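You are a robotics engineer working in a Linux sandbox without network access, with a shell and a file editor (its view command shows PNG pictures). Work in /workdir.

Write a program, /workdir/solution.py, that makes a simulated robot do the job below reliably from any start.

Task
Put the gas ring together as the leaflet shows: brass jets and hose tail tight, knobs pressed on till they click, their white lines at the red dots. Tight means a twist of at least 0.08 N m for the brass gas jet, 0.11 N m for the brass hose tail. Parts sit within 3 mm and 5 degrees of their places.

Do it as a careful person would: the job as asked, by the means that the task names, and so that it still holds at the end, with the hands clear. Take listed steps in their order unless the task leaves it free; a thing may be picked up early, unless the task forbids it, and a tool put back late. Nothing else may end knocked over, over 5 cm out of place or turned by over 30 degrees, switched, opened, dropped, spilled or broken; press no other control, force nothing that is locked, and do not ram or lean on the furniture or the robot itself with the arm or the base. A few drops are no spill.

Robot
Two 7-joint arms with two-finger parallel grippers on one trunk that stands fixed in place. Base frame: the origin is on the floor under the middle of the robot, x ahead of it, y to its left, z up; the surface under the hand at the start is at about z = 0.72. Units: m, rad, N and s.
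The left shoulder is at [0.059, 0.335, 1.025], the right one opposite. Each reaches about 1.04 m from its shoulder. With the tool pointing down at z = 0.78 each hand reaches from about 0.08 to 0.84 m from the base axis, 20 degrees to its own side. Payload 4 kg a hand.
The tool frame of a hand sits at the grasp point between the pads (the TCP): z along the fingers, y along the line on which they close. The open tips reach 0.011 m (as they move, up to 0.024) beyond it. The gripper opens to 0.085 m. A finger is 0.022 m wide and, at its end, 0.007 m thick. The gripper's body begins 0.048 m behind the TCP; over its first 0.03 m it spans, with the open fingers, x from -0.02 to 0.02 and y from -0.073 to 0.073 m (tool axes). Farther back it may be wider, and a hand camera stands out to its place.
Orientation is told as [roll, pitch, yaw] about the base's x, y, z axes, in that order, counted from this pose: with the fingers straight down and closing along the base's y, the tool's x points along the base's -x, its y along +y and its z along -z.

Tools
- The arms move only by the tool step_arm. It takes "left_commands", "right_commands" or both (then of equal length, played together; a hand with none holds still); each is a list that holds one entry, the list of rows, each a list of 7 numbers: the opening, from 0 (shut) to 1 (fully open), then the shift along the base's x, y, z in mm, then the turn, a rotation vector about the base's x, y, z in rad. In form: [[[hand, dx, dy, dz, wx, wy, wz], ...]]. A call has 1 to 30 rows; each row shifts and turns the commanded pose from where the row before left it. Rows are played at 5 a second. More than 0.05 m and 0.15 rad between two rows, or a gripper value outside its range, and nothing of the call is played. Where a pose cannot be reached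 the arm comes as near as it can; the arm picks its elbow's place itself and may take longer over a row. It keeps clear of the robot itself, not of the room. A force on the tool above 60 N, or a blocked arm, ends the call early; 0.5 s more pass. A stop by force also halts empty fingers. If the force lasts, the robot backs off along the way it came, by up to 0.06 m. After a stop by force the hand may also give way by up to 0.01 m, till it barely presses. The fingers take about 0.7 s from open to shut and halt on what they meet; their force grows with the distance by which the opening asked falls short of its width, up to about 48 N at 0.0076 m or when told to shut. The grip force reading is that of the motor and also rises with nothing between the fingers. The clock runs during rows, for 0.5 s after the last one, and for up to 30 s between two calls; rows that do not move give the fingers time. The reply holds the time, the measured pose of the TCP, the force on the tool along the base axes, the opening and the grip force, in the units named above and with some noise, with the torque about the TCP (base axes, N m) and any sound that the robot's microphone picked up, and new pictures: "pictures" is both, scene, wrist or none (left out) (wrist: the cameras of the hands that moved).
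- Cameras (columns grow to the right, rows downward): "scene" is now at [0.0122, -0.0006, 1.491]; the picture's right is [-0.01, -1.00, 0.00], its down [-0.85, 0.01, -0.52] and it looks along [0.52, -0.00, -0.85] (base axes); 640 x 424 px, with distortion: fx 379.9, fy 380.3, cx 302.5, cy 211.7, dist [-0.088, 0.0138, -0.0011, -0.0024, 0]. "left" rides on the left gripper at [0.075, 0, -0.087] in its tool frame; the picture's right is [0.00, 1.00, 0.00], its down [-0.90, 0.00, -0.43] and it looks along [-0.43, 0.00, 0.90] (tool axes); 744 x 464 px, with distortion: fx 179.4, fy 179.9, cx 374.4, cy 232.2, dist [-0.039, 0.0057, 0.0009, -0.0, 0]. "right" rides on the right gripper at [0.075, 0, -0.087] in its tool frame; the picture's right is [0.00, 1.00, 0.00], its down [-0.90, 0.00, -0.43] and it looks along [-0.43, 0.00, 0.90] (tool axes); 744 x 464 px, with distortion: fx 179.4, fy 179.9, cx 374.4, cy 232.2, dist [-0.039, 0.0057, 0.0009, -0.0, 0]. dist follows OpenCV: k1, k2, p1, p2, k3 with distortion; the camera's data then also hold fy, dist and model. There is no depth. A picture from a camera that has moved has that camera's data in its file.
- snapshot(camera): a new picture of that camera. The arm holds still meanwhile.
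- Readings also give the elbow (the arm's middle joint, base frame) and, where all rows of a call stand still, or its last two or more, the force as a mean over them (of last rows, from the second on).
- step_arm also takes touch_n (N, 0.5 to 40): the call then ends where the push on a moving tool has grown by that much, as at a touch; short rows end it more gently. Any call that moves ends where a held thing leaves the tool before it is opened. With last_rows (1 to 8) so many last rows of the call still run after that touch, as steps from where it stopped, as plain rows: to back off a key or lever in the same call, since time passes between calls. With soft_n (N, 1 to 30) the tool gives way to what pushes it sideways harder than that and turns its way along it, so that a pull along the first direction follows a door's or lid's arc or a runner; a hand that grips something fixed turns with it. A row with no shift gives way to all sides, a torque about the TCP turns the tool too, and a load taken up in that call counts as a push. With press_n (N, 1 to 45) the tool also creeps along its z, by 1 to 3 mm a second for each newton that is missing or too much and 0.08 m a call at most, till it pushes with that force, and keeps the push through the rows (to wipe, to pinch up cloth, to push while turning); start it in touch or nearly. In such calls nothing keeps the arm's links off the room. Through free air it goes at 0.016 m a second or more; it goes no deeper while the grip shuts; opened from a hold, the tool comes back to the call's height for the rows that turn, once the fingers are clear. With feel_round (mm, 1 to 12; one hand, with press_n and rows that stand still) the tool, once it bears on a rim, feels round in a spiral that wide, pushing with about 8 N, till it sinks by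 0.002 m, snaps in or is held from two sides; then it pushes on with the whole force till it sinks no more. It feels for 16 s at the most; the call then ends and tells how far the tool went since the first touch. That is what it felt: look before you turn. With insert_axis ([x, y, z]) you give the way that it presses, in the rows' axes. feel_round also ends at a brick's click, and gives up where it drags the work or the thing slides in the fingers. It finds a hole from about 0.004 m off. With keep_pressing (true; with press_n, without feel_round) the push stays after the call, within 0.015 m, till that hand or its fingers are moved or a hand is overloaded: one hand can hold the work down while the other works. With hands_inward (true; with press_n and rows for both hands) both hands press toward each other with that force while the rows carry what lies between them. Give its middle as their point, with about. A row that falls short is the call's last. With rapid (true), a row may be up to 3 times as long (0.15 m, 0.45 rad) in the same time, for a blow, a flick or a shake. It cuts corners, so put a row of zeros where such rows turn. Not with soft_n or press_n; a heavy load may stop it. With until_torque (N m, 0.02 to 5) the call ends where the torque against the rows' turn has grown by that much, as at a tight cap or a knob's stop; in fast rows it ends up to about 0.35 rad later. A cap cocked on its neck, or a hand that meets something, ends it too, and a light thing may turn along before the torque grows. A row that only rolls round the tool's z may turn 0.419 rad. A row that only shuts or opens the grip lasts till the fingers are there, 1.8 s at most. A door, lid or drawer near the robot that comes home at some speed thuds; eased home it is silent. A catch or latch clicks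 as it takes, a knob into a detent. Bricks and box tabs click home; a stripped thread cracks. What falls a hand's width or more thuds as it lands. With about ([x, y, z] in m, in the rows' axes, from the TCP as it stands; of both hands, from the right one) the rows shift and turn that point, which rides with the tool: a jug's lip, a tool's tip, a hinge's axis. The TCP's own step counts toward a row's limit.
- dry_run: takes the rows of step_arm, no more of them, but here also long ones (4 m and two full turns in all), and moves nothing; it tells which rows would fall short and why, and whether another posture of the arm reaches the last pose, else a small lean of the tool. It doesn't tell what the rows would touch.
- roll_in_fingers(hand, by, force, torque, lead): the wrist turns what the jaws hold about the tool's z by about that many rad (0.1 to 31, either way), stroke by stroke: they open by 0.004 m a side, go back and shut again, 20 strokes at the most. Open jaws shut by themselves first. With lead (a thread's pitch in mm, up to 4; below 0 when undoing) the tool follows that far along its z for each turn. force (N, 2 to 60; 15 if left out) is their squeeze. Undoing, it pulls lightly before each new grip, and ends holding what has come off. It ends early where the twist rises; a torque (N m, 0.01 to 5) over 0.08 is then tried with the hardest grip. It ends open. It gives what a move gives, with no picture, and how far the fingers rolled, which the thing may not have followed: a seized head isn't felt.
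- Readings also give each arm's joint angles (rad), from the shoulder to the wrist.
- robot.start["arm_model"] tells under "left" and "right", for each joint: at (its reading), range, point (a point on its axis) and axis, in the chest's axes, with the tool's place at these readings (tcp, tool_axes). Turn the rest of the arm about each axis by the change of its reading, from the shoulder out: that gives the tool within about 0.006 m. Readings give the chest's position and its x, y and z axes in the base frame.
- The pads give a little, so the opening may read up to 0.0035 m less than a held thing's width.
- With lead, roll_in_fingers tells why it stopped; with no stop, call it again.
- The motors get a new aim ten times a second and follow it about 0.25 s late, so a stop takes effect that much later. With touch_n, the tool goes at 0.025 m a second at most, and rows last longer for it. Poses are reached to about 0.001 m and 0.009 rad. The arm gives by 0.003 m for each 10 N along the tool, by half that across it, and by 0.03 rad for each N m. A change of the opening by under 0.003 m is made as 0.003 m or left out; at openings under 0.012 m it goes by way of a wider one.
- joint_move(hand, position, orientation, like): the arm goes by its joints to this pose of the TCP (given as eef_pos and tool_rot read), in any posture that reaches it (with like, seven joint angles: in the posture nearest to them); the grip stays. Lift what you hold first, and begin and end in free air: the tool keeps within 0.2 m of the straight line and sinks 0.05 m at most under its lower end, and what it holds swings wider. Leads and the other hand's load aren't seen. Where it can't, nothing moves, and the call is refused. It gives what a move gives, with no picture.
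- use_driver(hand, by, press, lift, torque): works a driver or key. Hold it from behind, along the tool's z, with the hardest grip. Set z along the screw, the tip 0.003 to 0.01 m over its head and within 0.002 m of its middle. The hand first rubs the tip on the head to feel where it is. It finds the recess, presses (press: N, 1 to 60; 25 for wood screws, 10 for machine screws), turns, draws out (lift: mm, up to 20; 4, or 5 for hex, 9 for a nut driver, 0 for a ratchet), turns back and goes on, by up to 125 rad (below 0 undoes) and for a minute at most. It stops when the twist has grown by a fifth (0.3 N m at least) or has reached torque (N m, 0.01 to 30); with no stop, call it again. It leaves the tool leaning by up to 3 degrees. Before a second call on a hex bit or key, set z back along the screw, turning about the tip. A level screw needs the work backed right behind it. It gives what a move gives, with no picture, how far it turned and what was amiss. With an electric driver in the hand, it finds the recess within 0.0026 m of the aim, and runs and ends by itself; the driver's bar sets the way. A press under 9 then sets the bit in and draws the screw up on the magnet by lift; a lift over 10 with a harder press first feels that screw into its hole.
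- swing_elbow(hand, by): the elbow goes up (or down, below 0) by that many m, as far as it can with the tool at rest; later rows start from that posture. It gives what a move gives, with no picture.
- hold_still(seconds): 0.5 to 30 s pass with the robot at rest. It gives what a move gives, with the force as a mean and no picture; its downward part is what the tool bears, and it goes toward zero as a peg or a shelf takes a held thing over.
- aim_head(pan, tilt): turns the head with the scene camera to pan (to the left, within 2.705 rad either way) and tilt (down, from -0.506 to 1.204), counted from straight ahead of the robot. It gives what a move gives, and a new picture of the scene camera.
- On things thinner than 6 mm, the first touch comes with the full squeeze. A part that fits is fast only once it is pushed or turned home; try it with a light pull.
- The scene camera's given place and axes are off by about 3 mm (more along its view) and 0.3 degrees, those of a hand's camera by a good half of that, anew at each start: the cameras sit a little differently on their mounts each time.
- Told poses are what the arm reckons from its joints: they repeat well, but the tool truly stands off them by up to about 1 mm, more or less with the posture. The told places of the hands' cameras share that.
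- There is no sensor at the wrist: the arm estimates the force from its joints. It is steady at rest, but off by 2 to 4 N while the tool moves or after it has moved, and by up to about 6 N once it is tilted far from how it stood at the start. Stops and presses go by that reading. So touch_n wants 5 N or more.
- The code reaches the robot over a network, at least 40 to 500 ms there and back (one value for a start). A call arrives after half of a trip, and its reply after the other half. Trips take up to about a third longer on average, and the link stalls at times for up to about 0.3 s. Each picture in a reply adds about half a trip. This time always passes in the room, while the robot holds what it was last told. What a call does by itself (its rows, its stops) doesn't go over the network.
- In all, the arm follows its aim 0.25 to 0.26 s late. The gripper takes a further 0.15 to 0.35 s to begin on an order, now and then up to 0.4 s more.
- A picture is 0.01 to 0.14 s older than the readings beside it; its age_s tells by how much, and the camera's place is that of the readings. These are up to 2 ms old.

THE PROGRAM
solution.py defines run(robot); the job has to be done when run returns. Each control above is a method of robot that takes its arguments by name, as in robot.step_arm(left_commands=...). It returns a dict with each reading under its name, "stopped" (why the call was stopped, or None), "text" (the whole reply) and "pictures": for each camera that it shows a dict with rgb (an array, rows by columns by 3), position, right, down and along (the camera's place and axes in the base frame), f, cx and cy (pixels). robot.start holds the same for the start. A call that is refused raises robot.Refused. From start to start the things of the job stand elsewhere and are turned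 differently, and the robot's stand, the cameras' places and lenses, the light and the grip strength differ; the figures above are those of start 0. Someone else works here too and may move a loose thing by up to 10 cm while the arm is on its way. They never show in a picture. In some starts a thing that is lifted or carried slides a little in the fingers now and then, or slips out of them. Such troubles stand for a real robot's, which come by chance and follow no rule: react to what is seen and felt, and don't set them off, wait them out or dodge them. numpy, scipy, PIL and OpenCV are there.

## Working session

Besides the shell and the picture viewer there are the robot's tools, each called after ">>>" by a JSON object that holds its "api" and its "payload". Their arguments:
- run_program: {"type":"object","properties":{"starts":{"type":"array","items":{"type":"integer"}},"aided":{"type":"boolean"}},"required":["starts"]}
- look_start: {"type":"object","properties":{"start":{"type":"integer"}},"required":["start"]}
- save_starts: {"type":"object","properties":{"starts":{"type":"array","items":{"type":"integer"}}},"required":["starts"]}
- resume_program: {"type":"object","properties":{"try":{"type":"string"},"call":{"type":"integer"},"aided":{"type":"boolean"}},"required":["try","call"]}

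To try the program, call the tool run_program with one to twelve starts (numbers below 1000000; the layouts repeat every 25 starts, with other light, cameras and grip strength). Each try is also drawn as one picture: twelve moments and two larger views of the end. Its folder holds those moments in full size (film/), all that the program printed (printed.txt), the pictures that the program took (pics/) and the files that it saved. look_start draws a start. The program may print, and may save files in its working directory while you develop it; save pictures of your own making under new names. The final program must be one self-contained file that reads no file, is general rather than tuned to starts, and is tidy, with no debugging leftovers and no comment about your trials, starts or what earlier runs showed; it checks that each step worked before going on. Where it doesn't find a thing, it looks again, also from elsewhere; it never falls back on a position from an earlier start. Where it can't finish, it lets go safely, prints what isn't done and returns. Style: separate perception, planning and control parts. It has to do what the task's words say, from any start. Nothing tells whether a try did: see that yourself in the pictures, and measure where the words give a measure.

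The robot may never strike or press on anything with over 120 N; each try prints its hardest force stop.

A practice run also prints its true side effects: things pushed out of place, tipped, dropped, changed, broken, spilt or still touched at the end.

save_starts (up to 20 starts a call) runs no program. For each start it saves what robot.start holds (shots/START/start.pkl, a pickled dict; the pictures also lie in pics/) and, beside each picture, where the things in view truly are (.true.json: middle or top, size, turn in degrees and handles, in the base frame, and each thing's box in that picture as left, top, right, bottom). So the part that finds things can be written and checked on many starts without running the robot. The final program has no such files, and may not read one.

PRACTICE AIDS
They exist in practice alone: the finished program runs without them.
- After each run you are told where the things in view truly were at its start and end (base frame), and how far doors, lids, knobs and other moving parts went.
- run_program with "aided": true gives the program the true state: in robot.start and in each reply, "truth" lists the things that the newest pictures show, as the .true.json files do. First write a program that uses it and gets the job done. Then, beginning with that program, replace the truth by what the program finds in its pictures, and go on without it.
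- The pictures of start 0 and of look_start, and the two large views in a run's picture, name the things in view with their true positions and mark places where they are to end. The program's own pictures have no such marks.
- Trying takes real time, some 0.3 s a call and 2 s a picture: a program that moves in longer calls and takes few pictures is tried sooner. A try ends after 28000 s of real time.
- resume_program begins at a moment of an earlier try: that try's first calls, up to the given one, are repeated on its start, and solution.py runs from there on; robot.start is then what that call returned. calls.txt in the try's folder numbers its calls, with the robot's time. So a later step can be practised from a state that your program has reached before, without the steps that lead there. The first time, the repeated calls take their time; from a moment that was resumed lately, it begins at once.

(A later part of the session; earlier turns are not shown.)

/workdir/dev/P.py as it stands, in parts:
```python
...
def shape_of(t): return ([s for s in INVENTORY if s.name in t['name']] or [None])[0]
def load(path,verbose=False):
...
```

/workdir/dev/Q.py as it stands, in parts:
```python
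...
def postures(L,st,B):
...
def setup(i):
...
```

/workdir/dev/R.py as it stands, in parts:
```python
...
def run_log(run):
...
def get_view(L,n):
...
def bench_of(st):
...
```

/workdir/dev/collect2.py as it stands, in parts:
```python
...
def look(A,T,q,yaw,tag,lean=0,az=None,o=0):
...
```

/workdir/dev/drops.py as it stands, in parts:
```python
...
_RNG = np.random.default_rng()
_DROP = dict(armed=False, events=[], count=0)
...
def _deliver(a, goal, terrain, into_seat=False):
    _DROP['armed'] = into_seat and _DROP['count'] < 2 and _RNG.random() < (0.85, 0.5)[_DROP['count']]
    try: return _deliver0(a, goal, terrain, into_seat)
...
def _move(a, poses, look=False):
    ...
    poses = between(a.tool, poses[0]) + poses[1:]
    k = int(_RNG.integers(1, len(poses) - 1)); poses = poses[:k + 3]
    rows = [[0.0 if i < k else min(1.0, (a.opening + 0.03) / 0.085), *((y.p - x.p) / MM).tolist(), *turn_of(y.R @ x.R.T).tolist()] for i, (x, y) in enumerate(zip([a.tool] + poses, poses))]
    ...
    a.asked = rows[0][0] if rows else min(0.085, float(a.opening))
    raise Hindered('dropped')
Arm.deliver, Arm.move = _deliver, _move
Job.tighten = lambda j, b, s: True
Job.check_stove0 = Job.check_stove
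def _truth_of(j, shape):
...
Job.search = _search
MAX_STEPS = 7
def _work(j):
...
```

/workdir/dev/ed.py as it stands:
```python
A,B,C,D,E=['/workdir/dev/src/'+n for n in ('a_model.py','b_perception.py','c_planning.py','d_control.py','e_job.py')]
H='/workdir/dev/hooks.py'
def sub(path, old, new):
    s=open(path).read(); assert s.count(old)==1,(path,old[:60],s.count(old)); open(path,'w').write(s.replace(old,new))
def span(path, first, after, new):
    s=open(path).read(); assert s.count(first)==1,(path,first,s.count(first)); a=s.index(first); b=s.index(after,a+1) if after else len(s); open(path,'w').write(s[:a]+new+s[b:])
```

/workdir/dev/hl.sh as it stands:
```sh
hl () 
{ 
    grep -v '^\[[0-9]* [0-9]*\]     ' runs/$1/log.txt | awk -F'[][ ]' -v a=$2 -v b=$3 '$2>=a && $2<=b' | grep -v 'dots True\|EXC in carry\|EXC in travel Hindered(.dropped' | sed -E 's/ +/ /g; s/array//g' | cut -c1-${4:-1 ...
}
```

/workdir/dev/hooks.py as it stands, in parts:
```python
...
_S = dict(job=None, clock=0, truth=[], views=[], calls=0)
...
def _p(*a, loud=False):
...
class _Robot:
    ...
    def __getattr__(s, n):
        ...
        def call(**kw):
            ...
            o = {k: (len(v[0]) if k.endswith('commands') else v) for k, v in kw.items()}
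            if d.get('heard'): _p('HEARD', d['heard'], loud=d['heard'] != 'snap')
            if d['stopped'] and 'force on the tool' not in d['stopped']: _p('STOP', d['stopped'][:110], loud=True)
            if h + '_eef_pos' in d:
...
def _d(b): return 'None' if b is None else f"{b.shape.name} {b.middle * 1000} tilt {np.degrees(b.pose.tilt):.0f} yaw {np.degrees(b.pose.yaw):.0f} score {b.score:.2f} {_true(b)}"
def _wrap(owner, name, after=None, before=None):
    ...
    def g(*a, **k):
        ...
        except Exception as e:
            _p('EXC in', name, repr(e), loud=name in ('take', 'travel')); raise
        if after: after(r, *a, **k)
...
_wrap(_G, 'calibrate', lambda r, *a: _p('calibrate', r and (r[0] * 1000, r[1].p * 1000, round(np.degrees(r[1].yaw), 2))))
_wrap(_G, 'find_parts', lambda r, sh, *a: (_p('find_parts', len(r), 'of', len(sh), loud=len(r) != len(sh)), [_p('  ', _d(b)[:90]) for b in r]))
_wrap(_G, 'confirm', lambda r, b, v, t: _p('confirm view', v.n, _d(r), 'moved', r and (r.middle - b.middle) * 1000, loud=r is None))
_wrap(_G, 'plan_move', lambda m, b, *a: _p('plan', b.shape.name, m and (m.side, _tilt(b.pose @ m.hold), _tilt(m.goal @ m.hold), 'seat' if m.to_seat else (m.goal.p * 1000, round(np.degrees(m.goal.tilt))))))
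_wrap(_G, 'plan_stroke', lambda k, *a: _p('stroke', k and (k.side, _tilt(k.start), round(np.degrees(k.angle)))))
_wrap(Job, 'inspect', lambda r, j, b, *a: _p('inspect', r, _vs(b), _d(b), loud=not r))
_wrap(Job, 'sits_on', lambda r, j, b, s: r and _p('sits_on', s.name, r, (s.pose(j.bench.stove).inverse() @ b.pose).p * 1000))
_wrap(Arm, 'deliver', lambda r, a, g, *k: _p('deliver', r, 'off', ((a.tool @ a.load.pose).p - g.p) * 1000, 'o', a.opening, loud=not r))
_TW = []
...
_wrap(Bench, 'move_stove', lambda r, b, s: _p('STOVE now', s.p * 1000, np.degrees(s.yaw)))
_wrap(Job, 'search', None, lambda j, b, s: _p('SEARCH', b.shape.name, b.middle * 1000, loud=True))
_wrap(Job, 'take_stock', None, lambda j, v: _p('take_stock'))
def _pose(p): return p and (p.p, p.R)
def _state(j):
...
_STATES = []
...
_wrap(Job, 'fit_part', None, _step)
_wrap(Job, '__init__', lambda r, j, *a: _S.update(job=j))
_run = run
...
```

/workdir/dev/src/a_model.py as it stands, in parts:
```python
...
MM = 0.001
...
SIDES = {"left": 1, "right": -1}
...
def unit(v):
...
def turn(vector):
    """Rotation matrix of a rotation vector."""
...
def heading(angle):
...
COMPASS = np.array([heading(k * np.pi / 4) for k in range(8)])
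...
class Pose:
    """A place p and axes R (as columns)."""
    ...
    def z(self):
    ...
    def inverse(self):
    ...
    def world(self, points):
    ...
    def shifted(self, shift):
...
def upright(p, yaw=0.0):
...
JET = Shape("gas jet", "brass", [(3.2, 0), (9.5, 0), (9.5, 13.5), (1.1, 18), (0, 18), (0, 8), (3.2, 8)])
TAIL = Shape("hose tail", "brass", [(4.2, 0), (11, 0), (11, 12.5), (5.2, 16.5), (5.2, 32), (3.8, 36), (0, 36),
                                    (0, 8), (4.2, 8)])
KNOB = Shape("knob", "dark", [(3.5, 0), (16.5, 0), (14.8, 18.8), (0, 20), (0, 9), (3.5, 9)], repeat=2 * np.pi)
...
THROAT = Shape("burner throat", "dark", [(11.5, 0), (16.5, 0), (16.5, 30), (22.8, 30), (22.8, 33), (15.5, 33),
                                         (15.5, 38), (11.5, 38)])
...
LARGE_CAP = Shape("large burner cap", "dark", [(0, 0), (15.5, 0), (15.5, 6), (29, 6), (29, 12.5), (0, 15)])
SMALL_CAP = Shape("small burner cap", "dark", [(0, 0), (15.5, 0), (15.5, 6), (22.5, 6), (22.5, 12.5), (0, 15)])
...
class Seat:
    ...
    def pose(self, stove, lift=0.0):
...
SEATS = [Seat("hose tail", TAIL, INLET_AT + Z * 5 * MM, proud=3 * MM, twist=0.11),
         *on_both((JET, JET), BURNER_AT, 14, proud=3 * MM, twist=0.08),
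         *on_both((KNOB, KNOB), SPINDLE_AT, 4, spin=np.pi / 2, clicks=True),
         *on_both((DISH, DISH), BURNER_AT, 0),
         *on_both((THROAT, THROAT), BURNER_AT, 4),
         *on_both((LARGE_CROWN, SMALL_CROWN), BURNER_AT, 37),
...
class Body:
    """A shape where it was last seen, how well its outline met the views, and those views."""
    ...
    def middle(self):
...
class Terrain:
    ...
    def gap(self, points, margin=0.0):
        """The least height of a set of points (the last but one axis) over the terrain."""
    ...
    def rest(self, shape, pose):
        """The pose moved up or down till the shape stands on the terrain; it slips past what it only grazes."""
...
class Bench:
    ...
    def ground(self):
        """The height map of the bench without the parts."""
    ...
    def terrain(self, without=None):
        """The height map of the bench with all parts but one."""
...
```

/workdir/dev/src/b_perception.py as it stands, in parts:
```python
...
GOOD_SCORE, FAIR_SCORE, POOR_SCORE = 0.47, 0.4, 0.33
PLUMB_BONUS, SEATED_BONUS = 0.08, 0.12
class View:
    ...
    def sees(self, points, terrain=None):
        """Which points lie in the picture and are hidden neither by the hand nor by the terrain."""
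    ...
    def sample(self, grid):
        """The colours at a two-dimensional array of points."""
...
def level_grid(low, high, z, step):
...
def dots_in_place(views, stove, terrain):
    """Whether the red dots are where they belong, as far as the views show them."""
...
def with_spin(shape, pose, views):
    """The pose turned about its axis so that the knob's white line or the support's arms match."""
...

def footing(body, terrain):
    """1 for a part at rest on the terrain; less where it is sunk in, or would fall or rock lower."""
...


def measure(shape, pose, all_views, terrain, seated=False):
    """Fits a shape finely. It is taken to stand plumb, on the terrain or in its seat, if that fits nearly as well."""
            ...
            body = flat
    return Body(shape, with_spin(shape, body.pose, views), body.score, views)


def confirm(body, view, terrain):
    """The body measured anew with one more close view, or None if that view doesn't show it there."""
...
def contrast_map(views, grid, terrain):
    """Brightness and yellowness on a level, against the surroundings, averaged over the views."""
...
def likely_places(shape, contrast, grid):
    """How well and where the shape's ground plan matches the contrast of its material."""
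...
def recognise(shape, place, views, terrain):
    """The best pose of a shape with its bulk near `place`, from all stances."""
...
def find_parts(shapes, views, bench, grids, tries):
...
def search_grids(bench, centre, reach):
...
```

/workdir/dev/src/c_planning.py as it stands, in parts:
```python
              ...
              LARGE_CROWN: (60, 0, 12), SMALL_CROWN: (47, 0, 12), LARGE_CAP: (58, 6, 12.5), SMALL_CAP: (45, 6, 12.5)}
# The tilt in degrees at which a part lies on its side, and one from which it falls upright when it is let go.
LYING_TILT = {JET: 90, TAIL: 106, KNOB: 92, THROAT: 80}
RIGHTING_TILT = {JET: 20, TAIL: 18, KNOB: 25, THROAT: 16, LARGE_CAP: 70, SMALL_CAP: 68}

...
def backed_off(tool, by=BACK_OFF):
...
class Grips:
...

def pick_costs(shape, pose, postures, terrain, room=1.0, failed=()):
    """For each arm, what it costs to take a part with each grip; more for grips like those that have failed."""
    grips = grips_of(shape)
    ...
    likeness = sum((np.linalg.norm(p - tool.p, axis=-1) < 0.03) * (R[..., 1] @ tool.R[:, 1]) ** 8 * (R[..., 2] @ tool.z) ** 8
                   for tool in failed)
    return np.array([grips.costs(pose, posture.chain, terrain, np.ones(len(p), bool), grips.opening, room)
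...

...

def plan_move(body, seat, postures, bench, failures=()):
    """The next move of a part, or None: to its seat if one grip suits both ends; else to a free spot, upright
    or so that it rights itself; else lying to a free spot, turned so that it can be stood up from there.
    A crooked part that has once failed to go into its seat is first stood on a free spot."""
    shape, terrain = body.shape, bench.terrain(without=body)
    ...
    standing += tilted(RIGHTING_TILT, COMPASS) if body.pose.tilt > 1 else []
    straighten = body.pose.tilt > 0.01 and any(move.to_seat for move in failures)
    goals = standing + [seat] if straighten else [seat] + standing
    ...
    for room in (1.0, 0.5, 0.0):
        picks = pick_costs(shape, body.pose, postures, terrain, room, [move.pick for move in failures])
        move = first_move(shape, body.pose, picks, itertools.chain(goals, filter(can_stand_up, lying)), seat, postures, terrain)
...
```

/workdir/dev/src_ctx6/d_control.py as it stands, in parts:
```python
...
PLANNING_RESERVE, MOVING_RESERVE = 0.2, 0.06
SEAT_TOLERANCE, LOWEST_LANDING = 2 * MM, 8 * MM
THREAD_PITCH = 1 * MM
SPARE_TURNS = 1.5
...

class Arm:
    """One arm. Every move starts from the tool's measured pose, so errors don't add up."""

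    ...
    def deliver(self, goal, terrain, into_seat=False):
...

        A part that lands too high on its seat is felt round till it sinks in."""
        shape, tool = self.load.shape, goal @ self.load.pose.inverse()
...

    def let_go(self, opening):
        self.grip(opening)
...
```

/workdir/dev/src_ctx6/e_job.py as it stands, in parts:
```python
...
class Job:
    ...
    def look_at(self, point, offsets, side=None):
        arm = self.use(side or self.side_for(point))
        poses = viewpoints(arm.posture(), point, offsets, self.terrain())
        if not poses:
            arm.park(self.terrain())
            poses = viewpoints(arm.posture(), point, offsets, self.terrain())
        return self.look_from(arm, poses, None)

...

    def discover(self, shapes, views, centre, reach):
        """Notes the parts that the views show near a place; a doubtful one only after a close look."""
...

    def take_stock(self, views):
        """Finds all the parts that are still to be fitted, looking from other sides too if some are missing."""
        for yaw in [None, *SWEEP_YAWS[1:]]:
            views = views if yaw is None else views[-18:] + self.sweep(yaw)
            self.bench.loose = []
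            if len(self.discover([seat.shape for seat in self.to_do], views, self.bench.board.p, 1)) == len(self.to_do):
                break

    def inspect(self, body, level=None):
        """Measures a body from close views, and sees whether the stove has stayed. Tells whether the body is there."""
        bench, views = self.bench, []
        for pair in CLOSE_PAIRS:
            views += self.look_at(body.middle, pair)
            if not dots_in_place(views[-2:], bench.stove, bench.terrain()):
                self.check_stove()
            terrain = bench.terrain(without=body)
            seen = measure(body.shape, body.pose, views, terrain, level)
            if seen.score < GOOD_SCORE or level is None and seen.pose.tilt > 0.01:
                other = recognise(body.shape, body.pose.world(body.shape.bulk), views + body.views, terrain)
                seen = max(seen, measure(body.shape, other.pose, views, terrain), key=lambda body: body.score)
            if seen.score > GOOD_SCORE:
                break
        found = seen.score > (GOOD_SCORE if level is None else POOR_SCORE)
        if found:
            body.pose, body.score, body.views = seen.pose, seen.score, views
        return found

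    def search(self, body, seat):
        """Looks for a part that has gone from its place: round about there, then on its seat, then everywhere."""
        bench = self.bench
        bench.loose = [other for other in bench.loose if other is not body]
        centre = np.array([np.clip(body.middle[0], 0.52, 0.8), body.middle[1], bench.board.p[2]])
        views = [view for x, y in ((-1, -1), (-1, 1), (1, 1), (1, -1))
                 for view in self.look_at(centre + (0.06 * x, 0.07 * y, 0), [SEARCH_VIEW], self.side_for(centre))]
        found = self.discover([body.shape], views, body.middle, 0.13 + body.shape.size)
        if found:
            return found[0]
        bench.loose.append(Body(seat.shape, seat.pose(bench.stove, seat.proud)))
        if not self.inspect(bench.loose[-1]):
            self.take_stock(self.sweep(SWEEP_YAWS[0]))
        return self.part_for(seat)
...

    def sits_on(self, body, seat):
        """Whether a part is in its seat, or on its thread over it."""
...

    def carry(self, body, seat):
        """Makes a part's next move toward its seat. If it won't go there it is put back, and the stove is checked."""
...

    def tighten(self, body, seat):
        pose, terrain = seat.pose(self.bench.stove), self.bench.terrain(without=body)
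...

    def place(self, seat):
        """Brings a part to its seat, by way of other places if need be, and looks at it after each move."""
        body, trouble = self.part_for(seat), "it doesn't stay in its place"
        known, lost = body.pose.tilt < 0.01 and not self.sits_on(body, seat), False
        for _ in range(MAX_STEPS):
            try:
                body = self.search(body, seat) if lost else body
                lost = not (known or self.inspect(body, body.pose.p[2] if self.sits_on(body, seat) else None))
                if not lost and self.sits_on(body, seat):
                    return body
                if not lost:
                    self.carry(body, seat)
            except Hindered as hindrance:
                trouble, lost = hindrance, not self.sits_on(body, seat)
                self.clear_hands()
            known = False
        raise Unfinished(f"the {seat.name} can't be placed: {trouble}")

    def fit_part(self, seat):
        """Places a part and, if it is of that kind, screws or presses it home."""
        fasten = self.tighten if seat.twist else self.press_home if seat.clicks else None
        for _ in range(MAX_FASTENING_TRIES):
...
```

```bash
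cd /workdir && python3 - <<'EOF'
exec(open('/workdir/dev/ed.py').read())
sub(C,'''# The tilt in degrees at which a part lies on its side, and one from which it falls upright when it is let go.
LYING_TILT = {JET: 90, TAIL: 106, KNOB: 92, THROAT: 80}
''','''# The tilt in degrees at which a part lies when it is knocked over, and one from which it falls upright.
LYING_TILT = {JET: 90, TAIL: 106, KNOB: 92, THROAT: 80, LARGE_CAP: 180, SMALL_CAP: 180}
''')
EOF
python3 dev/t23.py 69 70; cat > dev/t28.py <<'EOF'
exec(open('dev/Q.py').read())
L,st,B,b,seat,t,V,W=setup(80); P=postures(L,st,B); tl=lambda p:round(np.degrees(np.arccos(-p.z[2])))
print('heading',np.degrees(np.arctan2(b.pose.z[1],b.pose.z[0])))
ter=B.terrain(without=b); mid=b.middle
for h in range(90,271,10):
    R=turn(np.cross(Z,heading(np.radians(h)))*np.radians(106))@turn(Z*np.random.rand()); b.pose=ter.rest(TAIL,Pose(mid-R@TAIL.middle,R)); t0=time.time()
    m=plan_move(b,seat.pose(B.stove,seat.proud),P,B)
    print(h,m and (m.side,m.to_seat,tl(m.pick),tl(m.goal@m.hold),round(np.degrees(m.goal.tilt)),(m.goal.p*1000).round()),round(np.degrees(np.arctan2(m.goal.z[1],m.goal.z[0]))),'%.0fs'%(time.time()-t0))
rows=[]
for i in (82,84,50,2,25,49):
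    L,st,B,b,seat,t,V,W=setup(i); vs=(W+V)[:6] if W else (V+V)[:6]
    rows.append(np.hstack([util.view(cam(v),b.middle,.018,150,gam=.8)[0] for v in vs]))
cv2.imwrite('dev/v/a.png',np.vstack(rows))
EOF
python3 dev/t28.py
```

```text
69 small burner cap [-38.  36.   7.] tilt 180 180 score 0.51 picks [12, 56, 84] None 14s
70 small burner cap [-39.  36.   7.] tilt 180 180 score 0.57 picks [12, 54, 74] None 15s
heading 138.04429904160878
90 ('left', False, 61, 45, 0, array([621.,  43., 777.])) 0 0s
100 ('left', False, 61, 45, 0, array([621.,  43., 777.])) 0 0s
110 ('left', False, 53, 53, 0, array([621.,  43., 777.])) 0 0s
120 ('left', False, 45, 61, 0, array([621.,  43., 777.])) 0 0s
130 ('left', False, 53, 53, 0, array([621.,  43., 777.])) 0 0s
140 ('left', False, 3, 0, 106, array([638.,  43., 786.])) 180 1s
150 ('right', False, 30, 59, 18, array([615.,  43., 776.])) 0 0s
160 ('right', False, 45, 61, 0, array([621.,  43., 777.])) 0 0s
170 ('right', False, 53, 53, 0, array([621.,  43., 777.])) 0 0s
180 ('right', False, 53, 53, 0, array([621.,  43., 777.])) 0 0s
190 ('left', False, 45, 61, 0, array([621.,  43., 777.])) 0 0s
200 ('left', False, 61, 45, 0, array([621.,  43., 777.])) 0 0s
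210 ('left', False, 46, 61, 0, array([621.,  43., 777.])) 0 0s
220 ('left', False, 30, 59, 18, array([615.,  43., 776.])) 0 0s
230 ('right', False, 53, 53, 0, array([621.,  43., 777.])) 0 0s
240 ('right', False, 53, 53, 0, array([621.,  43., 777.])) 0 0s
250 ('right', False, 45, 61, 0, array([621.,  43., 777.])) 0 0s
260 ('right', False, 53, 53, 0, array([621.,  43., 777.])) 0 0s
270 ('right', False, 45, 61, 0, array([621.,  43., 777.])) 0 0s
```

View /workdir/dev/v/a.png

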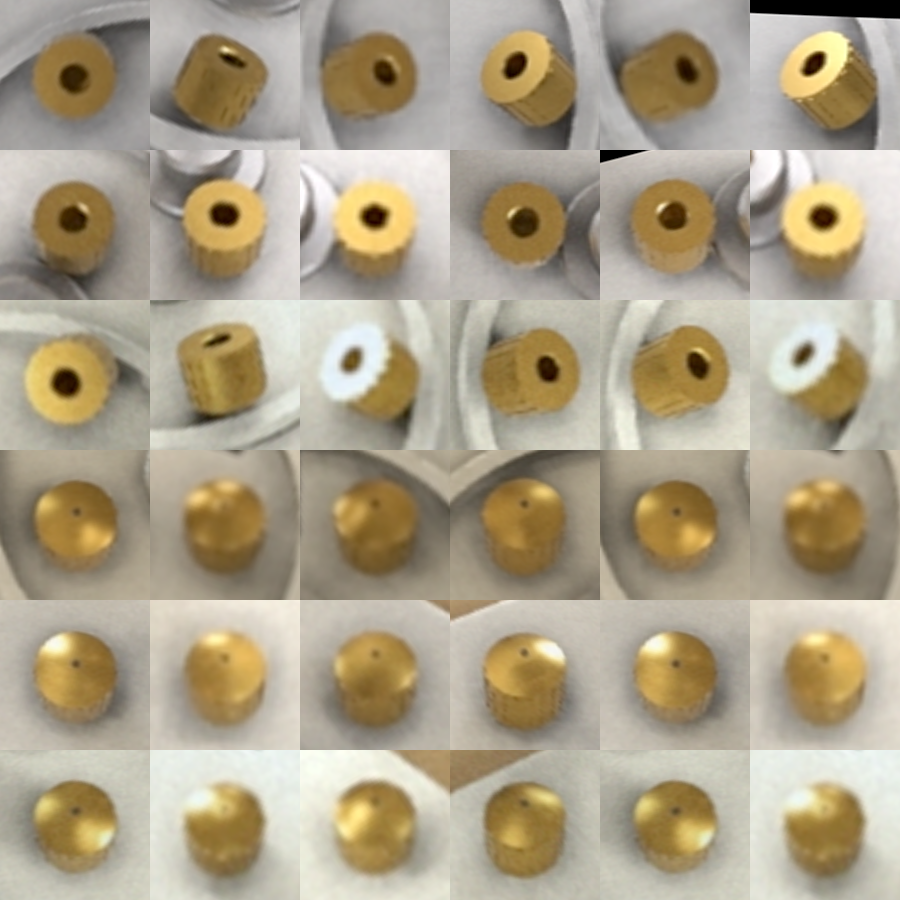

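```bash
cd /workdir && python3 - <<'EOF'
exec(open('/workdir/dev/ed.py').read())
sub(B,'''def footing(body, terrain):''','''def bore_agrees(pose, views):
    """Whether a jet shows a dark bore at its foot and none at its top, in the views that face one of its ends."""
    face, votes = level_grid((-0.0045,) * 2, (0.005,) * 2, 0, MM), 0
    for view in views:
        facing = unit(view.pose.p - pose.p) @ pose.z
        grid = pose.world(face + Z * 0.0135 * (facing > 0))
        if abs(facing) > 0.6 and view.sees(grid).all():
            brightness = view.sample(grid).mean(2)
            bore = (brightness < 0.62 * np.percentile(brightness, 70)).mean() > 0.14
            votes += 1 if bore == (facing < 0) else -1
    return votes >= 0


def footing(body, terrain):''')
sub(B,'''    return Body(shape, with_spin(shape, body.pose, views), body.score, views)


def confirm''','''    right_way = shape is not JET or bore_agrees(body.pose, views)
    return Body(shape, with_spin(shape, body.pose, views), body.score * (1 if right_way else 0.5), views)


def confirm''')
EOF
python3 dev/t23.py 82 84 50 130 2; cat > dev/t28.py <<'EOF'
exec(open('dev/Q.py').read())
L,st,B,b,seat,t,V,W=setup(69); P=postures(L,st,B); tl=lambda p:round(np.degrees(np.arccos(-p.z[2])))
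ter=B.terrain(without=b); spots=free_spots(b.shape,B,ter); g=grips_of(b.shape)
for spot in spots:
    R=turn(X*np.pi); pose=ter.rest(b.shape,Pose(spot-R@b.shape.middle,R))
    pk=pick_costs(b.shape,pose,P,ter); k=np.isfinite(pk).any(2).any(0)
    print((spot*1000).round(),'leans',sorted(set(np.degrees(g.leans[k]).round())),[int(np.isfinite(pk[:,np.abs(np.degrees(g.leans)-a)<1]).sum()) for a in (122,135)])
    for tilt in (68,76):
      n=0
      for way in COMPASS:
        R=turn(np.cross(Z,way)*np.radians(tilt)); goal=ter.rest(b.shape,Pose(spot-R@b.shape.middle,R))
        n+=sum(np.isfinite(g.costs(goal,P[h].chain,ter,k,g.release)).sum() for h in SIDES)
      print('   tilt',tilt,n)
print(b.shape.bulk, LARGE_CAP.bulk)
EOF
python3 dev/t28.py
```

```text
82 gas jet [-21.  83.   9.] tilt 144 143 score 0.72 picks [258, 320, 376] ('left', False, 56, 15, 90, array([710.,  43., 782.])) 1s
84 gas jet [ -2. -88.   9.] tilt 180 180 score 0.69 picks [1084, 1487, 1736] ('right', False, 30, 61, 90, array([702.,  34., 782.])) 1s
50 gas jet [-23. -87.   9.] tilt 144 143 score 0.68 picks [252, 420, 516] ('right', False, 54, 0, 90, array([630.,  42., 782.])) 1s
130 gas jet [-112.   64.  -31.] tilt 71 0 score 0.52 picks [0, 14, 41] ('right', False, 19, 53, 0, array([621., 143., 772.])) 0s
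[681.  42. 772.] leans [np.float64(135.0), np.float64(150.0), np.float64(165.0), np.float64(180.0)] [0, 5]
   tilt 68 0
   tilt 76 0
[621. 152. 772.] leans [np.float64(135.0), np.float64(150.0), np.float64(165.0), np.float64(180.0)] [0, 12]
   tilt 68 0
   tilt 76 8
[621. -68. 772.] leans [np.float64(135.0), np.float64(150.0), np.float64(165.0), np.float64(180.0)] [0, 18]
   tilt 68 0
   tilt 76 10
[541.  42. 730.] leans [np.float64(135.0), np.float64(150.0), np.float64(165.0), np.float64(180.0)] [0, 36]
   tilt 68 0
   tilt 76 5
[541. 102. 730.] leans [np.float64(135.0), np.float64(150.0), np.float64(165.0), np.float64(180.0)] [0, 30]
   tilt 68 0
   tilt 76 5
[-0.   -0.    0.01] [-0.    0.    0.01]/workdir/dev/t23.py:5: RuntimeWarning: invalid value encountered in arccos
  ter=B.terrain(without=b); tl=lambda p:round(np.degrees(np.arccos(-p.z[2])))
Traceback (most recent call last):
  File "/workdir/dev/t23.py", line 6, in <module>
    print(i,b.shape.name,(B.stove.local(b.middle)*1000).round(),'tilt',round(np.degrees(b.pose.tilt)),t['tilt'],'score %.2f'%b.score,'picks',[int(np.isfinite(pick_costs(b.shape,b.pose,P,ter,r)).sum()) for r in (1,.5,0)],m and (m.side,m.to_seat,tl(m.pick),tl(m.goal@m.hold),round(np.degrees(m.goal.tilt)),(m.goal.p*1000).round()),'%.0fs'%t1,flush=True)
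                                                                                                                                                                                                                                                    ~~^^^^^^^^
  File "/workdir/dev/t23.py", line 5, in <lambda>
    ter=B.terrain(without=b); tl=lambda p:round(np.degrees(np.arccos(-p.z[2])))
                                          ~~~~~^^^^^^^^^^^^^^^^^^^^^^^^^^^^^^^^
ValueError: cannot convert float NaN to integer
```

```bash
cd /workdir && python3 - <<'EOF'
exec(open('/workdir/dev/ed.py').read())
sub(C,'LARGE_CAP: 70, SMALL_CAP: 68}','LARGE_CAP: 75, SMALL_CAP: 75}')
# ---- control
sub(D,'''class Arm:
''','''class Slipped(Hindered):
    """The part has left the fingers."""


class Arm:
''')
span(D,'''        A part that lands too high on its seat is felt round till it sinks in."""''','''    def let_go''','''        A part that lands on its seat's rim is felt round till it sinks in."""
        shape, tool = self.load.shape, goal @ self.load.pose.inverse()
        first_contact = max(-terrain.gap(goal.world(shape.sparse), 0.003), 0)
        lowest, highest = (1.5 * MM - LOWEST_LANDING, np.clip(0.7 * first_contact, *ENTERED)) if into_seat else (-0.02, 0.02)
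        steps = (lambda: self.draw_out(terrain),
                 lambda: self.travel(held_above(goal, self.load, terrain), terrain),
                 lambda: self.feel_toward(tool.shifted(Z * (first_contact + 0.004)), 0.01, 8),
                 lambda: self.feel_toward(tool.shifted(-Z * LOWEST_LANDING), 0.002, 5))
        try:
            for step in steps:
                if not self.holds(shape):
                    return False
                step()
            if self.holds(shape) and into_seat and self.tool.p[2] - tool.p[2] > highest:
                highest = max(highest, self.tool.p[2] - tool.p[2] - 2 * MM)
                self.play([], still=2, press_n=8, feel_round=3, insert_axis=[0, 0, -1])
        except Hindered:
            return False
        return self.holds(shape) and lowest < self.tool.p[2] - tool.p[2] < highest

''')
sub(D,'SEAT_TOLERANCE, LOWEST_LANDING = 2 * MM, 8 * MM\n','''LOWEST_LANDING = 8 * MM
# A part that bears no higher than this over its seat has entered it: for a shallow seat, and for a deep one.
ENTERED = (2 * MM, 5.5 * MM)
''')
# ---- job
sub(E,'''        arm = self.use(side or self.side_for(point))
        poses = viewpoints(arm.posture(), point, offsets, self.terrain())
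        if not poses:
            arm.park(self.terrain())
            poses = viewpoints(arm.posture(), point, offsets, self.terrain())
''','''        arm, terrain = self.use(side or self.side_for(point)), self.terrain()
        screen = self.bench.ground() if self.bench else terrain
        poses = viewpoints(arm.posture(), point, offsets, terrain, screen)
        if not poses:
            arm.park(terrain)
            poses = viewpoints(arm.posture(), point, offsets, terrain, screen)
''')
span(E,'    def discover(self, shapes, views, centre, reach):','    def sits_on(self, body, seat):','''    def take_stock(self, views):
        """Finds the parts, from other sides too if some are missing. A doubtful one counts only after a close look."""
        bench, shapes = self.bench, [seat.shape for seat in SEATS]
        for yaw in [None, *SWEEP_YAWS[1:]]:
            views = views if yaw is None else views[-18:] + self.sweep(yaw)
            bench.loose = []
            bench.loose = find_parts(shapes, views, bench, search_grids(bench, bench.board.p, 1), 3)
            bench.loose = [body for body in bench.loose if body.score > GOOD_SCORE or self.inspect(body)]
            if len(bench.loose) == len(shapes):
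                break

    def inspect(self, body, seat=None):
        """Measures a body from close views, and sees whether the stove has stayed. Tells whether the body is there.

        One that is thought to be in its seat is taken to be there unless another pose fits clearly better."""
        bench, shape, views, seated = self.bench, body.shape, [], bool(seat) and self.sits_on(body, seat)
        for pair in CLOSE_PAIRS:
            views += self.look_at(body.middle, pair)
            if not dots_in_place(views[-2:], bench.stove, bench.terrain()):
                self.check_stove()
            terrain = bench.terrain(without=body)
            seen = measure(shape, body.pose, views, terrain, seated)
            if seen.score < GOOD_SCORE or not seated and seen.pose.tilt > 0.01:
                other = recognise(shape, body.pose.world(shape.bulk), views + body.views, terrain)
                other = measure(shape, other.pose, views, terrain)
                seen = other if other.score > seen.score + SEATED_BONUS * seated else seen
            if seen.score > GOOD_SCORE and seen.pose.tilt < 0.01:
                break
        body.pose, body.score, body.views = seen.pose if seen.score > POOR_SCORE else body.pose, seen.score, views
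        return seen.score > (POOR_SCORE if seated else FAIR_SCORE)

    def likeliest(self, seat, views, centre, reach):
        """Takes a close look at what may be a seat's part in some views, till it is sure. Returns the best match."""
        bench, shape = self.bench, seat.shape
        guesses = find_parts([shape] * 3, views, bench, search_grids(bench, centre, reach), 5)
        guesses.append(measure(shape, seat.pose(bench.stove, seat.proud), views, bench.terrain(), seated=True))
        for guess in sorted(guesses, key=lambda body: -body.score):
            bench.loose.append(guess)
            try:
                if guess.score > 0.8 * POOR_SCORE and self.inspect(guess, seat) and guess.score > GOOD_SCORE:
                    return guess
            finally:
                bench.loose.remove(guess)
        return max(guesses, key=lambda body: body.score)

    def search(self, seat, lost):
        """Looks for a seat's part: round about where it was lost, and then all over the bench."""
        bench, best = self.bench, Body(seat.shape, seat.pose(self.bench.stove), 0.0)
        bench.loose = [body for body in bench.loose if body is not lost]
        if lost:
            headroom = max(2 * seat.shape.size - 0.05, 0)
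            centre = np.array([np.clip(lost.middle[0], 0.52, 0.8), lost.middle[1], bench.board.p[2] + headroom])
            views = [view for x, y in ((-1, -1), (-1, 1), (1, 1), (1, -1))
                     for view in self.look_at(centre + (0.06 * x, 0.07 * y, 0), [SEARCH_VIEW], self.side_for(centre))]
            best = self.likeliest(seat, views, lost.middle, 0.13 + seat.shape.size)
        for yaw, enough in zip(SWEEP_YAWS, (GOOD_SCORE, FAIR_SCORE, FAIR_SCORE)):
            if best.score < enough:
                best = max(best, self.likeliest(seat, self.sweep(yaw), bench.board.p, 1), key=lambda body: body.score)
        if best.score < POOR_SCORE:
            raise Unfinished(f"the {seat.name} can't be found")
        bench.loose.append(best)
        return best

    def part_for(self, seat):
        """Of the loose parts of the seat's kind, the one at the seat, else the one farthest to the seat's side."""
        place = seat.pose(self.bench.stove).p
        return max((body for body in self.bench.loose if body.shape is seat.shape), default=None,
                   key=lambda body: (np.linalg.norm(body.pose.p - place) < 0.03, body.pose.p[1] * np.sign(seat.at[1])))

''')
span(E,'    def carry(self, body, seat):','    def tighten(self, body, seat):','''    def carry(self, body, seat, moves):
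        """Makes a part's next move toward its seat, and notes it with the earlier moves unless the part slips.
        If the part won't go there it is put back, and the stove is checked."""
        move = plan_move(body, seat.pose(self.bench.stove, seat.proud), self.postures(), self.bench, moves)
        if not move:
            raise Hindered("no arm can take it as it lies")
        moves.append(move)
        arm, grips, terrain = self.use(move.side), grips_of(body.shape), self.bench.terrain(without=body)
        view = arm.travel(backed_off(move.pick), self.terrain(), grips.opening, look=True)
        seen = confirm(body, view, terrain)
        if not seen:
            raise Hindered("it isn't where it was")
        body.pose, body.views = seen.pose, []
        arm.take(body, move.hold)
        delivered = arm.deliver(move.goal, terrain, move.to_seat)
        set_down = delivered or arm.deliver(seen.pose, terrain)
        body.pose = move.goal if delivered and move.to_seat else arm.tool @ arm.load.pose
        if not arm.holds(body.shape):
            moves.pop()
            raise Slipped("it slips from the fingers")
        if not set_down:
            raise Hindered("it is caught")
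        arm.let_go(grips.release)
        if not delivered:
            self.check_stove()

''')
span(E,'    def place(self, seat):','    def fit_part(self, seat):','''    def place(self, seat):
        """Brings a part to its seat, by way of other places if need be, and looks at it after each move.
        A part that has fallen into its seat is taken up and set down properly."""
        body, moves, trouble = self.part_for(seat), [], "it doesn't stay in its place"
        measured = body and body.pose.tilt < 0.01 and not self.sits_on(body, seat)
        lost, fallen = not body, False
        for _ in range(MAX_STEPS):
            try:
                if lost or not (measured or self.inspect(body, seat)):
                    body = self.search(seat, body)
                if self.sits_on(body, seat) and not fallen:
                    return body
                self.carry(body, seat, moves)
                lost = fallen = False
            except Hindered as hindrance:
                trouble, lost, fallen = hindrance, True, fallen or isinstance(hindrance, Slipped)
                self.clear_hands()
            measured = False
        raise Unfinished(f"the {seat.name} can't be placed: {trouble}")

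''')
sub(C,'def plan_move(body, seat, postures, bench, failures=()):','def plan_move(body, seat, postures, bench, earlier):')
sub(C,'any(move.to_seat for move in failures)','any(move.to_seat for move in earlier)')
sub(C,'[move.pick for move in failures]','[move.pick for move in earlier]')
sub(C,'''    A crooked part that has once failed to go into its seat is first stood on a free spot."""''','''    Grips like those of earlier moves are shunned, and a crooked part that has once failed to go into its seat
    is first stood on a free spot. Where the hand finds no room, it makes do with less."""''')
sub(C,'''def pick_costs(shape, pose, postures, terrain, room=1.0, failed=()):
    """For each arm, what it costs to take a part with each grip; more for grips like those that have failed."""''','''def pick_costs(shape, pose, postures, terrain, room=1.0, shunned=()):
    """For each arm, what it costs to take a part with each grip; more for grips like the shunned ones."""''')
sub(C,'for tool in failed)','for tool in shunned)')
sub(H,"_wrap(Job, 'search', None, lambda j, b, s: _p('SEARCH', b.shape.name, b.middle * 1000, loud=True))","_wrap(Job, 'search', lambda r, j, s, b: _p('FOUND', _d(r)), lambda j, s, b: _p('SEARCH', s.name, b and b.middle * 1000, loud=True))\n_wrap(Job, 'sweep', None, lambda j, y: _p('SWEEP', loud=_S['calls'] > 60))")
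sub(H,"_p('find_parts', len(r), 'of', len(sh), loud=len(r) != len(sh))","_p('find_parts', len(r), 'of', len(sh), loud=len(r) != len(sh) > 3)")
sub(H,"_d(b), loud=not r))","_d(b)))")
sub(H,"'moved', r and (r.middle - b.middle) * 1000, loud=r is None)","'moved', r and (r.middle - b.middle) * 1000)")
sub(H,"'o', a.opening, loud=not r))","'o', a.opening))")
sub(H,"_p('EXC in', name, repr(e), loud=name in ('take', 'travel'))","_p('EXC in', name, repr(e)[:100])")
sub(H,"_p('HEARD', d['heard'], loud=d['heard'] != 'snap')","_p('HEARD', d['heard'])")
sub(H,"_p('STOP', d['stopped'][:110], loud=True)","_p('STOP', d['stopped'][:110])")
EOF
sed -i 's/plan_move(b,seat.pose(B.stove,seat.proud),P,B)/plan_move(b,seat.pose(B.stove,seat.proud),P,B,[])/; s/np.arccos(-p.z\[2\])/np.arccos(min(1,-p.z[2]))/' dev/t23.py; python3 dev/t23.py 69 70 2
```

```text
69 small burner cap [-38.  36.   7.] tilt 180 180 score 0.51 picks [12, 56, 84] ('left', False, 0, 0, 180, array([681.,  42., 787.])) 1s
70 small burner cap [-39.  36.   7.] tilt 180 180 score 0.57 picks [12, 54, 74] ('right', False, 15, 15, 180, array([681.,  42., 787.])) 1s
2 gas jet [-15. -99.   9.] tilt 0 0 score 0.73 picks [224, 458, 724] ('right', True, 0, 0, 0, array([ 716., -155.,  790.])) 0s
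```

```bash
cd /workdir && python3 - <<'EOF'
s=open('dev/drops.py').read()
a=s.index("Job.check_stove0"); b=s.index("MAX_STEPS = 7")
s=s[:a]+s[b:]
s=s.replace("MAX_STEPS = 7","MAX_STEPS = 12")
s=s.replace("_DROP['armed'] = into_seat and _DROP['count'] < 2 and _RNG.random() < (0.85, 0.5)[_DROP['count']]","_DROP['armed'] = _DROP['count'] < 2 and _RNG.random() < (0.8, 0.3)[_DROP['count']] and not _DROP['events']\n    _DROP['events'].clear()")
s=s.replace("k = int(_RNG.integers(1, len(poses) - 1))","k = int(_RNG.integers(min(2, len(poses) - 2), min(8, len(poses) - 1)))")
s=s.replace("    raise Hindered('dropped')","    _DROP['events'].append(1)\n    raise Hindered('dropped')")
open('dev/drops.py','w').write(s)
exec(open('/workdir/dev/ed.py').read())
sub(H,"_wrap(Job, 'search', lambda r, j, s, b: _p('FOUND', _d(r)), lambda j, s, b: _p('SEARCH', s.name, b and b.middle * 1000, loud=True))\n","")
sub(H,"_wrap(Job, '__init__',","""def _searching(j, s, b):
    _p('SEARCH', s.name, b and b.middle * 1000)
    st = _state(j); st['loose'] = [(x.shape.name, _pose(x.pose)) for x in j.bench.loose if x is not b]
    _STATES.append(dict(st, search=dict(seat=s.name, last=b and _pose(b.pose), first_view=len(_S['views']))))
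_wrap(Job, 'search', lambda r, j, s, b: _p('FOUND', _d(r)), _searching)
def _planning(b, seat, P, bench, earlier):
    _S['plan'] = dict(_state(_S['job']), plan=dict(index=bench.loose.index(b), seat=_pose(seat)))
_wrap(_G, 'plan_move', lambda m, *a: m or _STATES.append(_S['plan']), _planning)
_wrap(Job, '__init__',""")
EOF
cat dev/drops.py | sed -n 1,30p; cat > dev/t29.py <<'EOF'
# survey regression on logged runs
exec(open('dev/R.py').read())
runs=sorted(os.path.basename(os.path.dirname(f)) for f in glob.glob('runs/01[3-9]*/log.pkl'))
for run in runs[int(sys.argv[1])::2]:
    L=run_log(run)
    if not L['states']: continue
    st=L['states'][0]; B=bench_of(st); B.loose=[]
    ns=[n for n,e in enumerate(L['views']) if e['call']<=st['call']]
    V=[get_view(L,n) for n in ns if n>=8][:24]
    T={}
    for v in V:
        for t in v.truth:
            if 'size' in t and shape_of(t): T[(t['name'],tuple(np.round(t['centre'],2)))]=t
    t0=time.time(); f=find_parts([s.shape for s in SEATS],V,B,search_grids(B,B.board.p,1),3); out=[]
    for b in f:
        t=min((t for t in T.values() if shape_of(t) is b.shape),key=lambda t:np.linalg.norm(b.middle-t['centre']))
        e=np.linalg.norm(b.middle-t['centre'])*1000; dt=abs(np.degrees(b.pose.tilt)-t['tilt'])
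        if e>3 or dt>8 or b.score<.47: out.append(f"{b.shape.name} e{e:.0f} t{np.degrees(b.pose.tilt):.0f}/{t['tilt']} s{b.score:.2f}")
    print(run,len(f),'%.0fs'%(time.time()-t0),out,flush=True)
EOF
export OMP_NUM_THREADS=1 OPENBLAS_NUM_THREADS=1; (timeout 560 python3 dev/t29.py 0 > /tmp/o0 2>&1 & timeout 560 python3 dev/t29.py 1 > /tmp/o1 2>&1; wait); cat /tmp/o0 /tmp/o1 | sort
```

```text
# ======================= practice: let parts go on the way, to exercise the recovery =======================
_RNG = np.random.default_rng()
_DROP = dict(armed=False, events=[], count=0)
_deliver0, _move0 = Arm.deliver, Arm.move
def _deliver(a, goal, terrain, into_seat=False):
    _DROP['armed'] = _DROP['count'] < 2 and _RNG.random() < (0.8, 0.3)[_DROP['count']] and not _DROP['events']
    _DROP['events'].clear()
    try: return _deliver0(a, goal, terrain, into_seat)
    finally: _DROP['armed'] = False
def _move(a, poses, look=False):
    if not (_DROP['armed'] and a.load and len(poses) > 3): return _move0(a, poses, look)
    _DROP['armed'] = False; _DROP['count'] += 1
    poses = between(a.tool, poses[0]) + poses[1:]
    k = int(_RNG.integers(min(2, len(poses) - 2), min(8, len(poses) - 1))); poses = poses[:k + 3]
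    rows = [[0.0 if i < k else min(1.0, (a.opening + 0.03) / 0.085), *((y.p - x.p) / MM).tolist(), *turn_of(y.R @ x.R.T).tolist()] for i, (x, y) in enumerate(zip([a.tool] + poses, poses))]
    rows += [[rows[-1][0]] + [0.0] * 6] * 2
    while rows:
        a.call(a.robot.step_arm, **{f"{a.side}_commands": [rows[-30:] if len(rows) <= 30 else rows[:len(rows) - 20]]}); rows = [] if len(rows) <= 30 else rows[-20:]
    _p('DROP', a.load.shape.name, 'row', k, 'at', (a.tool @ a.load.pose).p * 1000)
    a.asked = rows[0][0] if rows else min(0.085, float(a.opening))
    _DROP['events'].append(1)
    raise Hindered('dropped')
Arm.deliver, Arm.move = _deliver, _move
Job.tighten = lambda j, b, s: True
MAX_STEPS = 12
def _work(j):
    j.survey()
    while j.to_do:
013_start1 15 28s []
013_start17 15 29s ['gas jet e1 t22/90 s0.52', 'gas jet e2 t0/0 s0.44']
013_start19 15 28s []
013_start2 15 31s []
013_start21 14 29s ['gas jet e2 t16/0 s0.46', 'gas jet e2 t0/0 s0.46']
013_start4 15 27s ['hose tail e4 t101/105 s0.36', 'knob e441 t151/27 s0.47', 'gas jet e3 t100/0 s0.44']
014_start26 15 27s ['small burner cap e4 t11/0 s0.64']
014_start27 15 29s []
014_start41 15 29s []
014_start42 15 26s []
014_start44 15 27s ['hose tail e4 t105/105 s0.58']
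014_start46 15 28s ['hose tail e6 t104/106 s0.51']
015_start103 15 28s ['gas jet e1 t0/0 s0.46']
015_start106 15 29s ['large burner cap e3 t31/26 s0.54', 'small burner cap e3 t11/0 s0.65', 'hose tail e3 t102/105 s0.50', 'gas jet e4 t83/90 s0.48']
015_start113 15 33s ['hose tail e4 t106/106 s0.55']
015_start122 15 30s []
015_start46 15 28s ['hose tail e6 t104/106 s0.52']
016_start104 15 29s []
016_start107 15 29s ['knob e356 t102/0 s0.42', 'gas jet e2 t0/0 s0.46']
016_start108 15 29s []
016_start109 15 29s ['hose tail e4 t106/106 s0.57']
016_start111 15 29s []
016_start112 15 27s []
```

```bash
cd /workdir && source dev/hl.sh; for r in 013_start4 013_start21 016_start107 013_start17; do echo $r; hl $r 0 80 110 | grep -i "find_parts\|knob\|jet\|take_stock" | head -8; done; cat > dev/t30.py <<'EOF'
exec(open('dev/R.py').read())
rows=[]
for run,sh in (('013_start4',KNOB),('016_start107',KNOB),('013_start21',KNOB)):
    L=run_log(run); st=L['states'][0]; B=bench_of(st); B.loose=[]
    V=[get_view(L,n) for n in range(8,32)]
    T={}
    for v in V:
        for t in v.truth:
            if 'size' in t and shape_of(t): T[(t['name'],tuple(np.round(t['centre'],2)))]=t
    f=find_parts([s.shape for s in SEATS],V,B,search_grids(B,B.board.p,1),3)
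    print(run,[(b.shape.name,(b.middle*1000).round(),round(b.score,2)) for b in f if b.shape.size<.025])
    print('  truth',[(t['name'],t['centre'],t['tilt']) for t in T.values() if shape_of(t).size<.025])
    B.loose=[b for b in f if b.shape.size>sh.size]; ter=B.terrain()
    maps=[(contrast_map(V,g,B.ground()),g) for g in search_grids(B,B.board.p,1)]
    print('  cands',[(round(r,2),(p[:2]*1000).round()) for r,p in sorted((sp for m in maps for sp in likely_places(sh,*m)),key=lambda sp:-sp[0]) if not any(np.linalg.norm((b.middle-p)[:2])<.7*min(b.shape.radius,.035) for b in B.loose)][:9])
EOF
python3 dev/t30.py
```

```text
013_start4
[34 95] take_stock
[34 95] find_parts 15 of 15
[34 95] knob [ 547.2 -237.7 739.5] tilt 0 yaw -76 score 0.73 TRUE err [ 0.2 0.3 -0.5] tilt 0 z [
[34 95] knob [500.3 30.2 735.3] tilt 26 yaw -88 score 0.65 TRUE err [ 0.3 0.2 -0.7] tilt 27 z [0
[34 95] gas jet [ 524.2 -146.6 738.5] tilt 0 yaw -13 score 0.73 TRUE err [ 0.2 0.4 -0.5] tilt 0 
[34 95] gas jet [543.2 3.6 738.5] tilt 0 yaw 5 score 0.71 TRUE err [ 0.2 0.6 -0.5] tilt 0 z [0.
013_start21
[34 97] take_stock
[34 97] find_parts 15 of 15
[34 97] knob [531.1 -60.9 741.2] tilt 0 yaw -13 score 0.66 TRUE err [0.1 0.1 1.2] tilt 0 z [0.73, 
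[34 97] knob [540.4 183.2 741.2] tilt 0 yaw 66 score 0.64 TRUE err [0.4 0.2 1.2] tilt 0 z [0.73, 0
[34 97] gas jet [543.2 -16.9 740.2] tilt 0 yaw -3 score 0.72 TRUE err [0.2 0.1 1.2] tilt 0 z [0.73
[34 97] gas jet [543.4 103.4 740.2] tilt 0 yaw 0 score 0.71 TRUE err [0.4 0.4 1.2] tilt 0 z [0.73,
016_start107
[34 88] take_stock
[34 88] find_parts 15 of 15
[34 88] knob [533.7 -65.4 739.7] tilt 0 yaw -147 score 0.67 TRUE err [-0.3 0.6 -0.3] tilt 0 yaw 3
[34 88] knob [534.1 199.6 739.7] tilt 0 yaw 73 score 0.60 TRUE err [ 0.1 0.6 -0.3] tilt 0 yaw -10
[34 88] gas jet [532.7 18.7 738.7] tilt 0 yaw 1 score 0.72 TRUE err [-0.3 0.7 -0.3] tilt 0 yaw 1
[34 88] gas jet [543. 153.6 738.7] tilt 0 yaw 4 score 0.68 TRUE err [ 0. 0.6 -0.3] tilt 0 yaw -
[80 213] find_parts 1 of 1
013_start17
[34 84] take_stock
[34 84] find_parts 15 of 15
[34 84] knob [524.9 197.2 740.4] tilt 0 yaw 19 score 0.67 TRUE err [-0.1 0.2 0.4] tilt 0 z [0.73
[34 84] knob [ 502.6 -109.4 737.8] tilt 32 yaw -21 score 0.62 TRUE err [-0.4 0.6 0.8] tilt 32 z
[34 84] gas jet [543. -16.5 739.4] tilt 0 yaw -1 score 0.70 TRUE err [0. 0.5 0.4] tilt 0 z [0.73
[34 84] gas jet [488.7 104.6 729.8] tilt 89 yaw 11 score 0.64 TRUE err [-0.3 -0.4 0.8] tilt 90 z 
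013_start4 [('small flame crown', array([675., 184., 736.]), np.float64(0.54)), ('small burner cap', array([ 499., -324.,  733.]), np.float64(0.64)), ('hose tail', array([563., -45., 743.]), np.float64(0.36)), ('knob', array([ 547., -238.,  740.]), np.float64(0.67)), ('knob', array([752., 392., 736.]), np.float64(0.47)), ('gas jet', array([ 524., -147.,  739.]), np.float64(0.55)), ('gas jet', array([545.,   2., 740.]), np.float64(0.44))]
  truth [('small flame crown', [0.675, 0.183, 0.736], 0), ('small burner cap', [0.5, -0.324, 0.733], 26), ('brass gas jet', [0.543, 0.003, 0.739], 0), ('gas ring knob', [0.5, 0.03, 0.736], 27), ('brass gas jet', [0.524, -0.147, 0.739], 0), ('gas ring knob', [0.547, -0.238, 0.74], 0), ('brass hose tail', [0.561, -0.046, 0.739], 105)]
  cands [(np.float64(0.45), array([ 546., -237.])), (np.float64(0.44), array([504.,  29.])), (np.float64(0.34), array([744., 397.])), (np.float64(0.32), array([778., 389.])), (np.float64(0.31), array([450., 395.])), (np.float64(0.31), array([724., 397.])), (np.float64(0.3), array([806., 371.])), (np.float64(0.29), array([812., 343.])), (np.float64(0.28), array([ 662., -541.]))]
016_start107 [('small flame crown', array([675., 333., 736.]), np.float64(0.58)), ('small burner cap', array([ 516., -180.,  737.]), np.float64(0.57)), ('hose tail', array([506.,  74., 732.]), np.float64(0.54)), ('knob', array([534., -66., 740.]), np.float64(0.64)), ('knob', array([716., 504., 752.]), np.float64(0.42)), ('gas jet', array([533.,  18., 739.]), np.float64(0.57)), ('gas jet', array([541., 153., 739.]), np.float64(0.46))]
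  truth [('small flame crown', [0.675, 0.333, 0.736], 0), ('small burner cap', [0.516, -0.18, 0.737], 0), ('brass gas jet', [0.543, 0.153, 0.739], 0), ('gas ring knob', [0.534, 0.199, 0.74], 0), ('brass gas jet', [0.533, 0.018, 0.739], 0), ('gas ring knob', [0.534, -0.066, 0.74], 0), ('brass hose tail', [0.506, 0.074, 0.734], 129)]
  cands [(np.float64(0.43), array([536., -63.])), (np.float64(0.42), array([534., 201.])), (np.float64(0.37), array([864., -93.])), (np.float64(0.32), array([710., 501.])), (np.float64(0.32), array([ 784., -347.])), (np.float64(0.32), array([ 784., -287.])), (np.float64(0.3), array([776., 531.])), (np.float64(0.3), array([ 668., -289.])), (np.float64(0.29), array([806., 515.]))]
013_start21 [('small flame crown', array([675., 283., 737.]), np.float64(0.5)), ('small burner cap', array([ 575., -219.,  739.]), np.float64(0.58)), ('knob', array([531., -61., 741.]), np.float64(0.56)), ('knob', array([540., 183., 741.]), np.float64(0.49)), ('gas jet', array([542., -16., 738.]), np.float64(0.46)), ('gas jet', array([542., 104., 740.]), np.float64(0.46))]
  truth [('small flame crown', [0.675, 0.283, 0.736], 0), ('small burner cap', [0.575, -0.219, 0.737], 0), ('brass gas jet', [0.543, 0.103, 0.739], 0), ('gas ring knob', [0.54, 0.183, 0.74], 0), ('brass gas jet', [0.543, -0.017, 0.739], 0), ('gas ring knob', [0.531, -0.061, 0.74], 0), ('brass hose tail', [0.548, 0.02, 0.739], 106)]
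  cands [(np.float64(0.43), array([541., 183.])), (np.float64(0.42), array([529., -61.])), (np.float64(0.39), array([759., 487.])), (np.float64(0.34), array([ 855., -131.])), (np.float64(0.34), array([851., 261.])), (np.float64(0.29), array([ 699., -371.])), (np.float64(0.29), array([831., 413.])), (np.float64(0.29), array([ 687., -371.])), (np.float64(0.29), array([451., 495.]))]
```

```bash
cd /workdir && sed -i 's/^    T={}$/    [v.set_mount(st["arms"]["left"][0]) for v in V[:6]]; T={}/' dev/t29.py && export OMP_NUM_THREADS=1 OPENBLAS_NUM_THREADS=1; (timeout 560 python3 dev/t29.py 0 > /tmp/o0 2>&1 & timeout 560 python3 dev/t29.py 1 > /tmp/o1 2>&1; wait); cat /tmp/o0 /tmp/o1 | sort
```

```text
013_start1 15 26s []
013_start17 15 27s []
013_start19 15 28s []
013_start2 15 31s []
013_start21 15 30s []
013_start4 15 28s []
014_start26 15 30s ['small burner cap e4 t11/0 s0.67']
014_start27 15 32s []
014_start41 15 32s []
014_start42 15 29s []
014_start44 15 29s []
014_start46 15 30s []
015_start103 15 28s []
015_start106 15 28s ['small burner cap e4 t10/0 s0.68']
015_start113 15 30s []
015_start122 15 28s []
015_start46 15 30s []
016_start104 15 29s []
016_start107 15 29s []
016_start108 15 29s []
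016_start109 15 30s []
016_start111 15 29s []
016_start112 15 32s ['knob e361 t22/0 s0.46']
```

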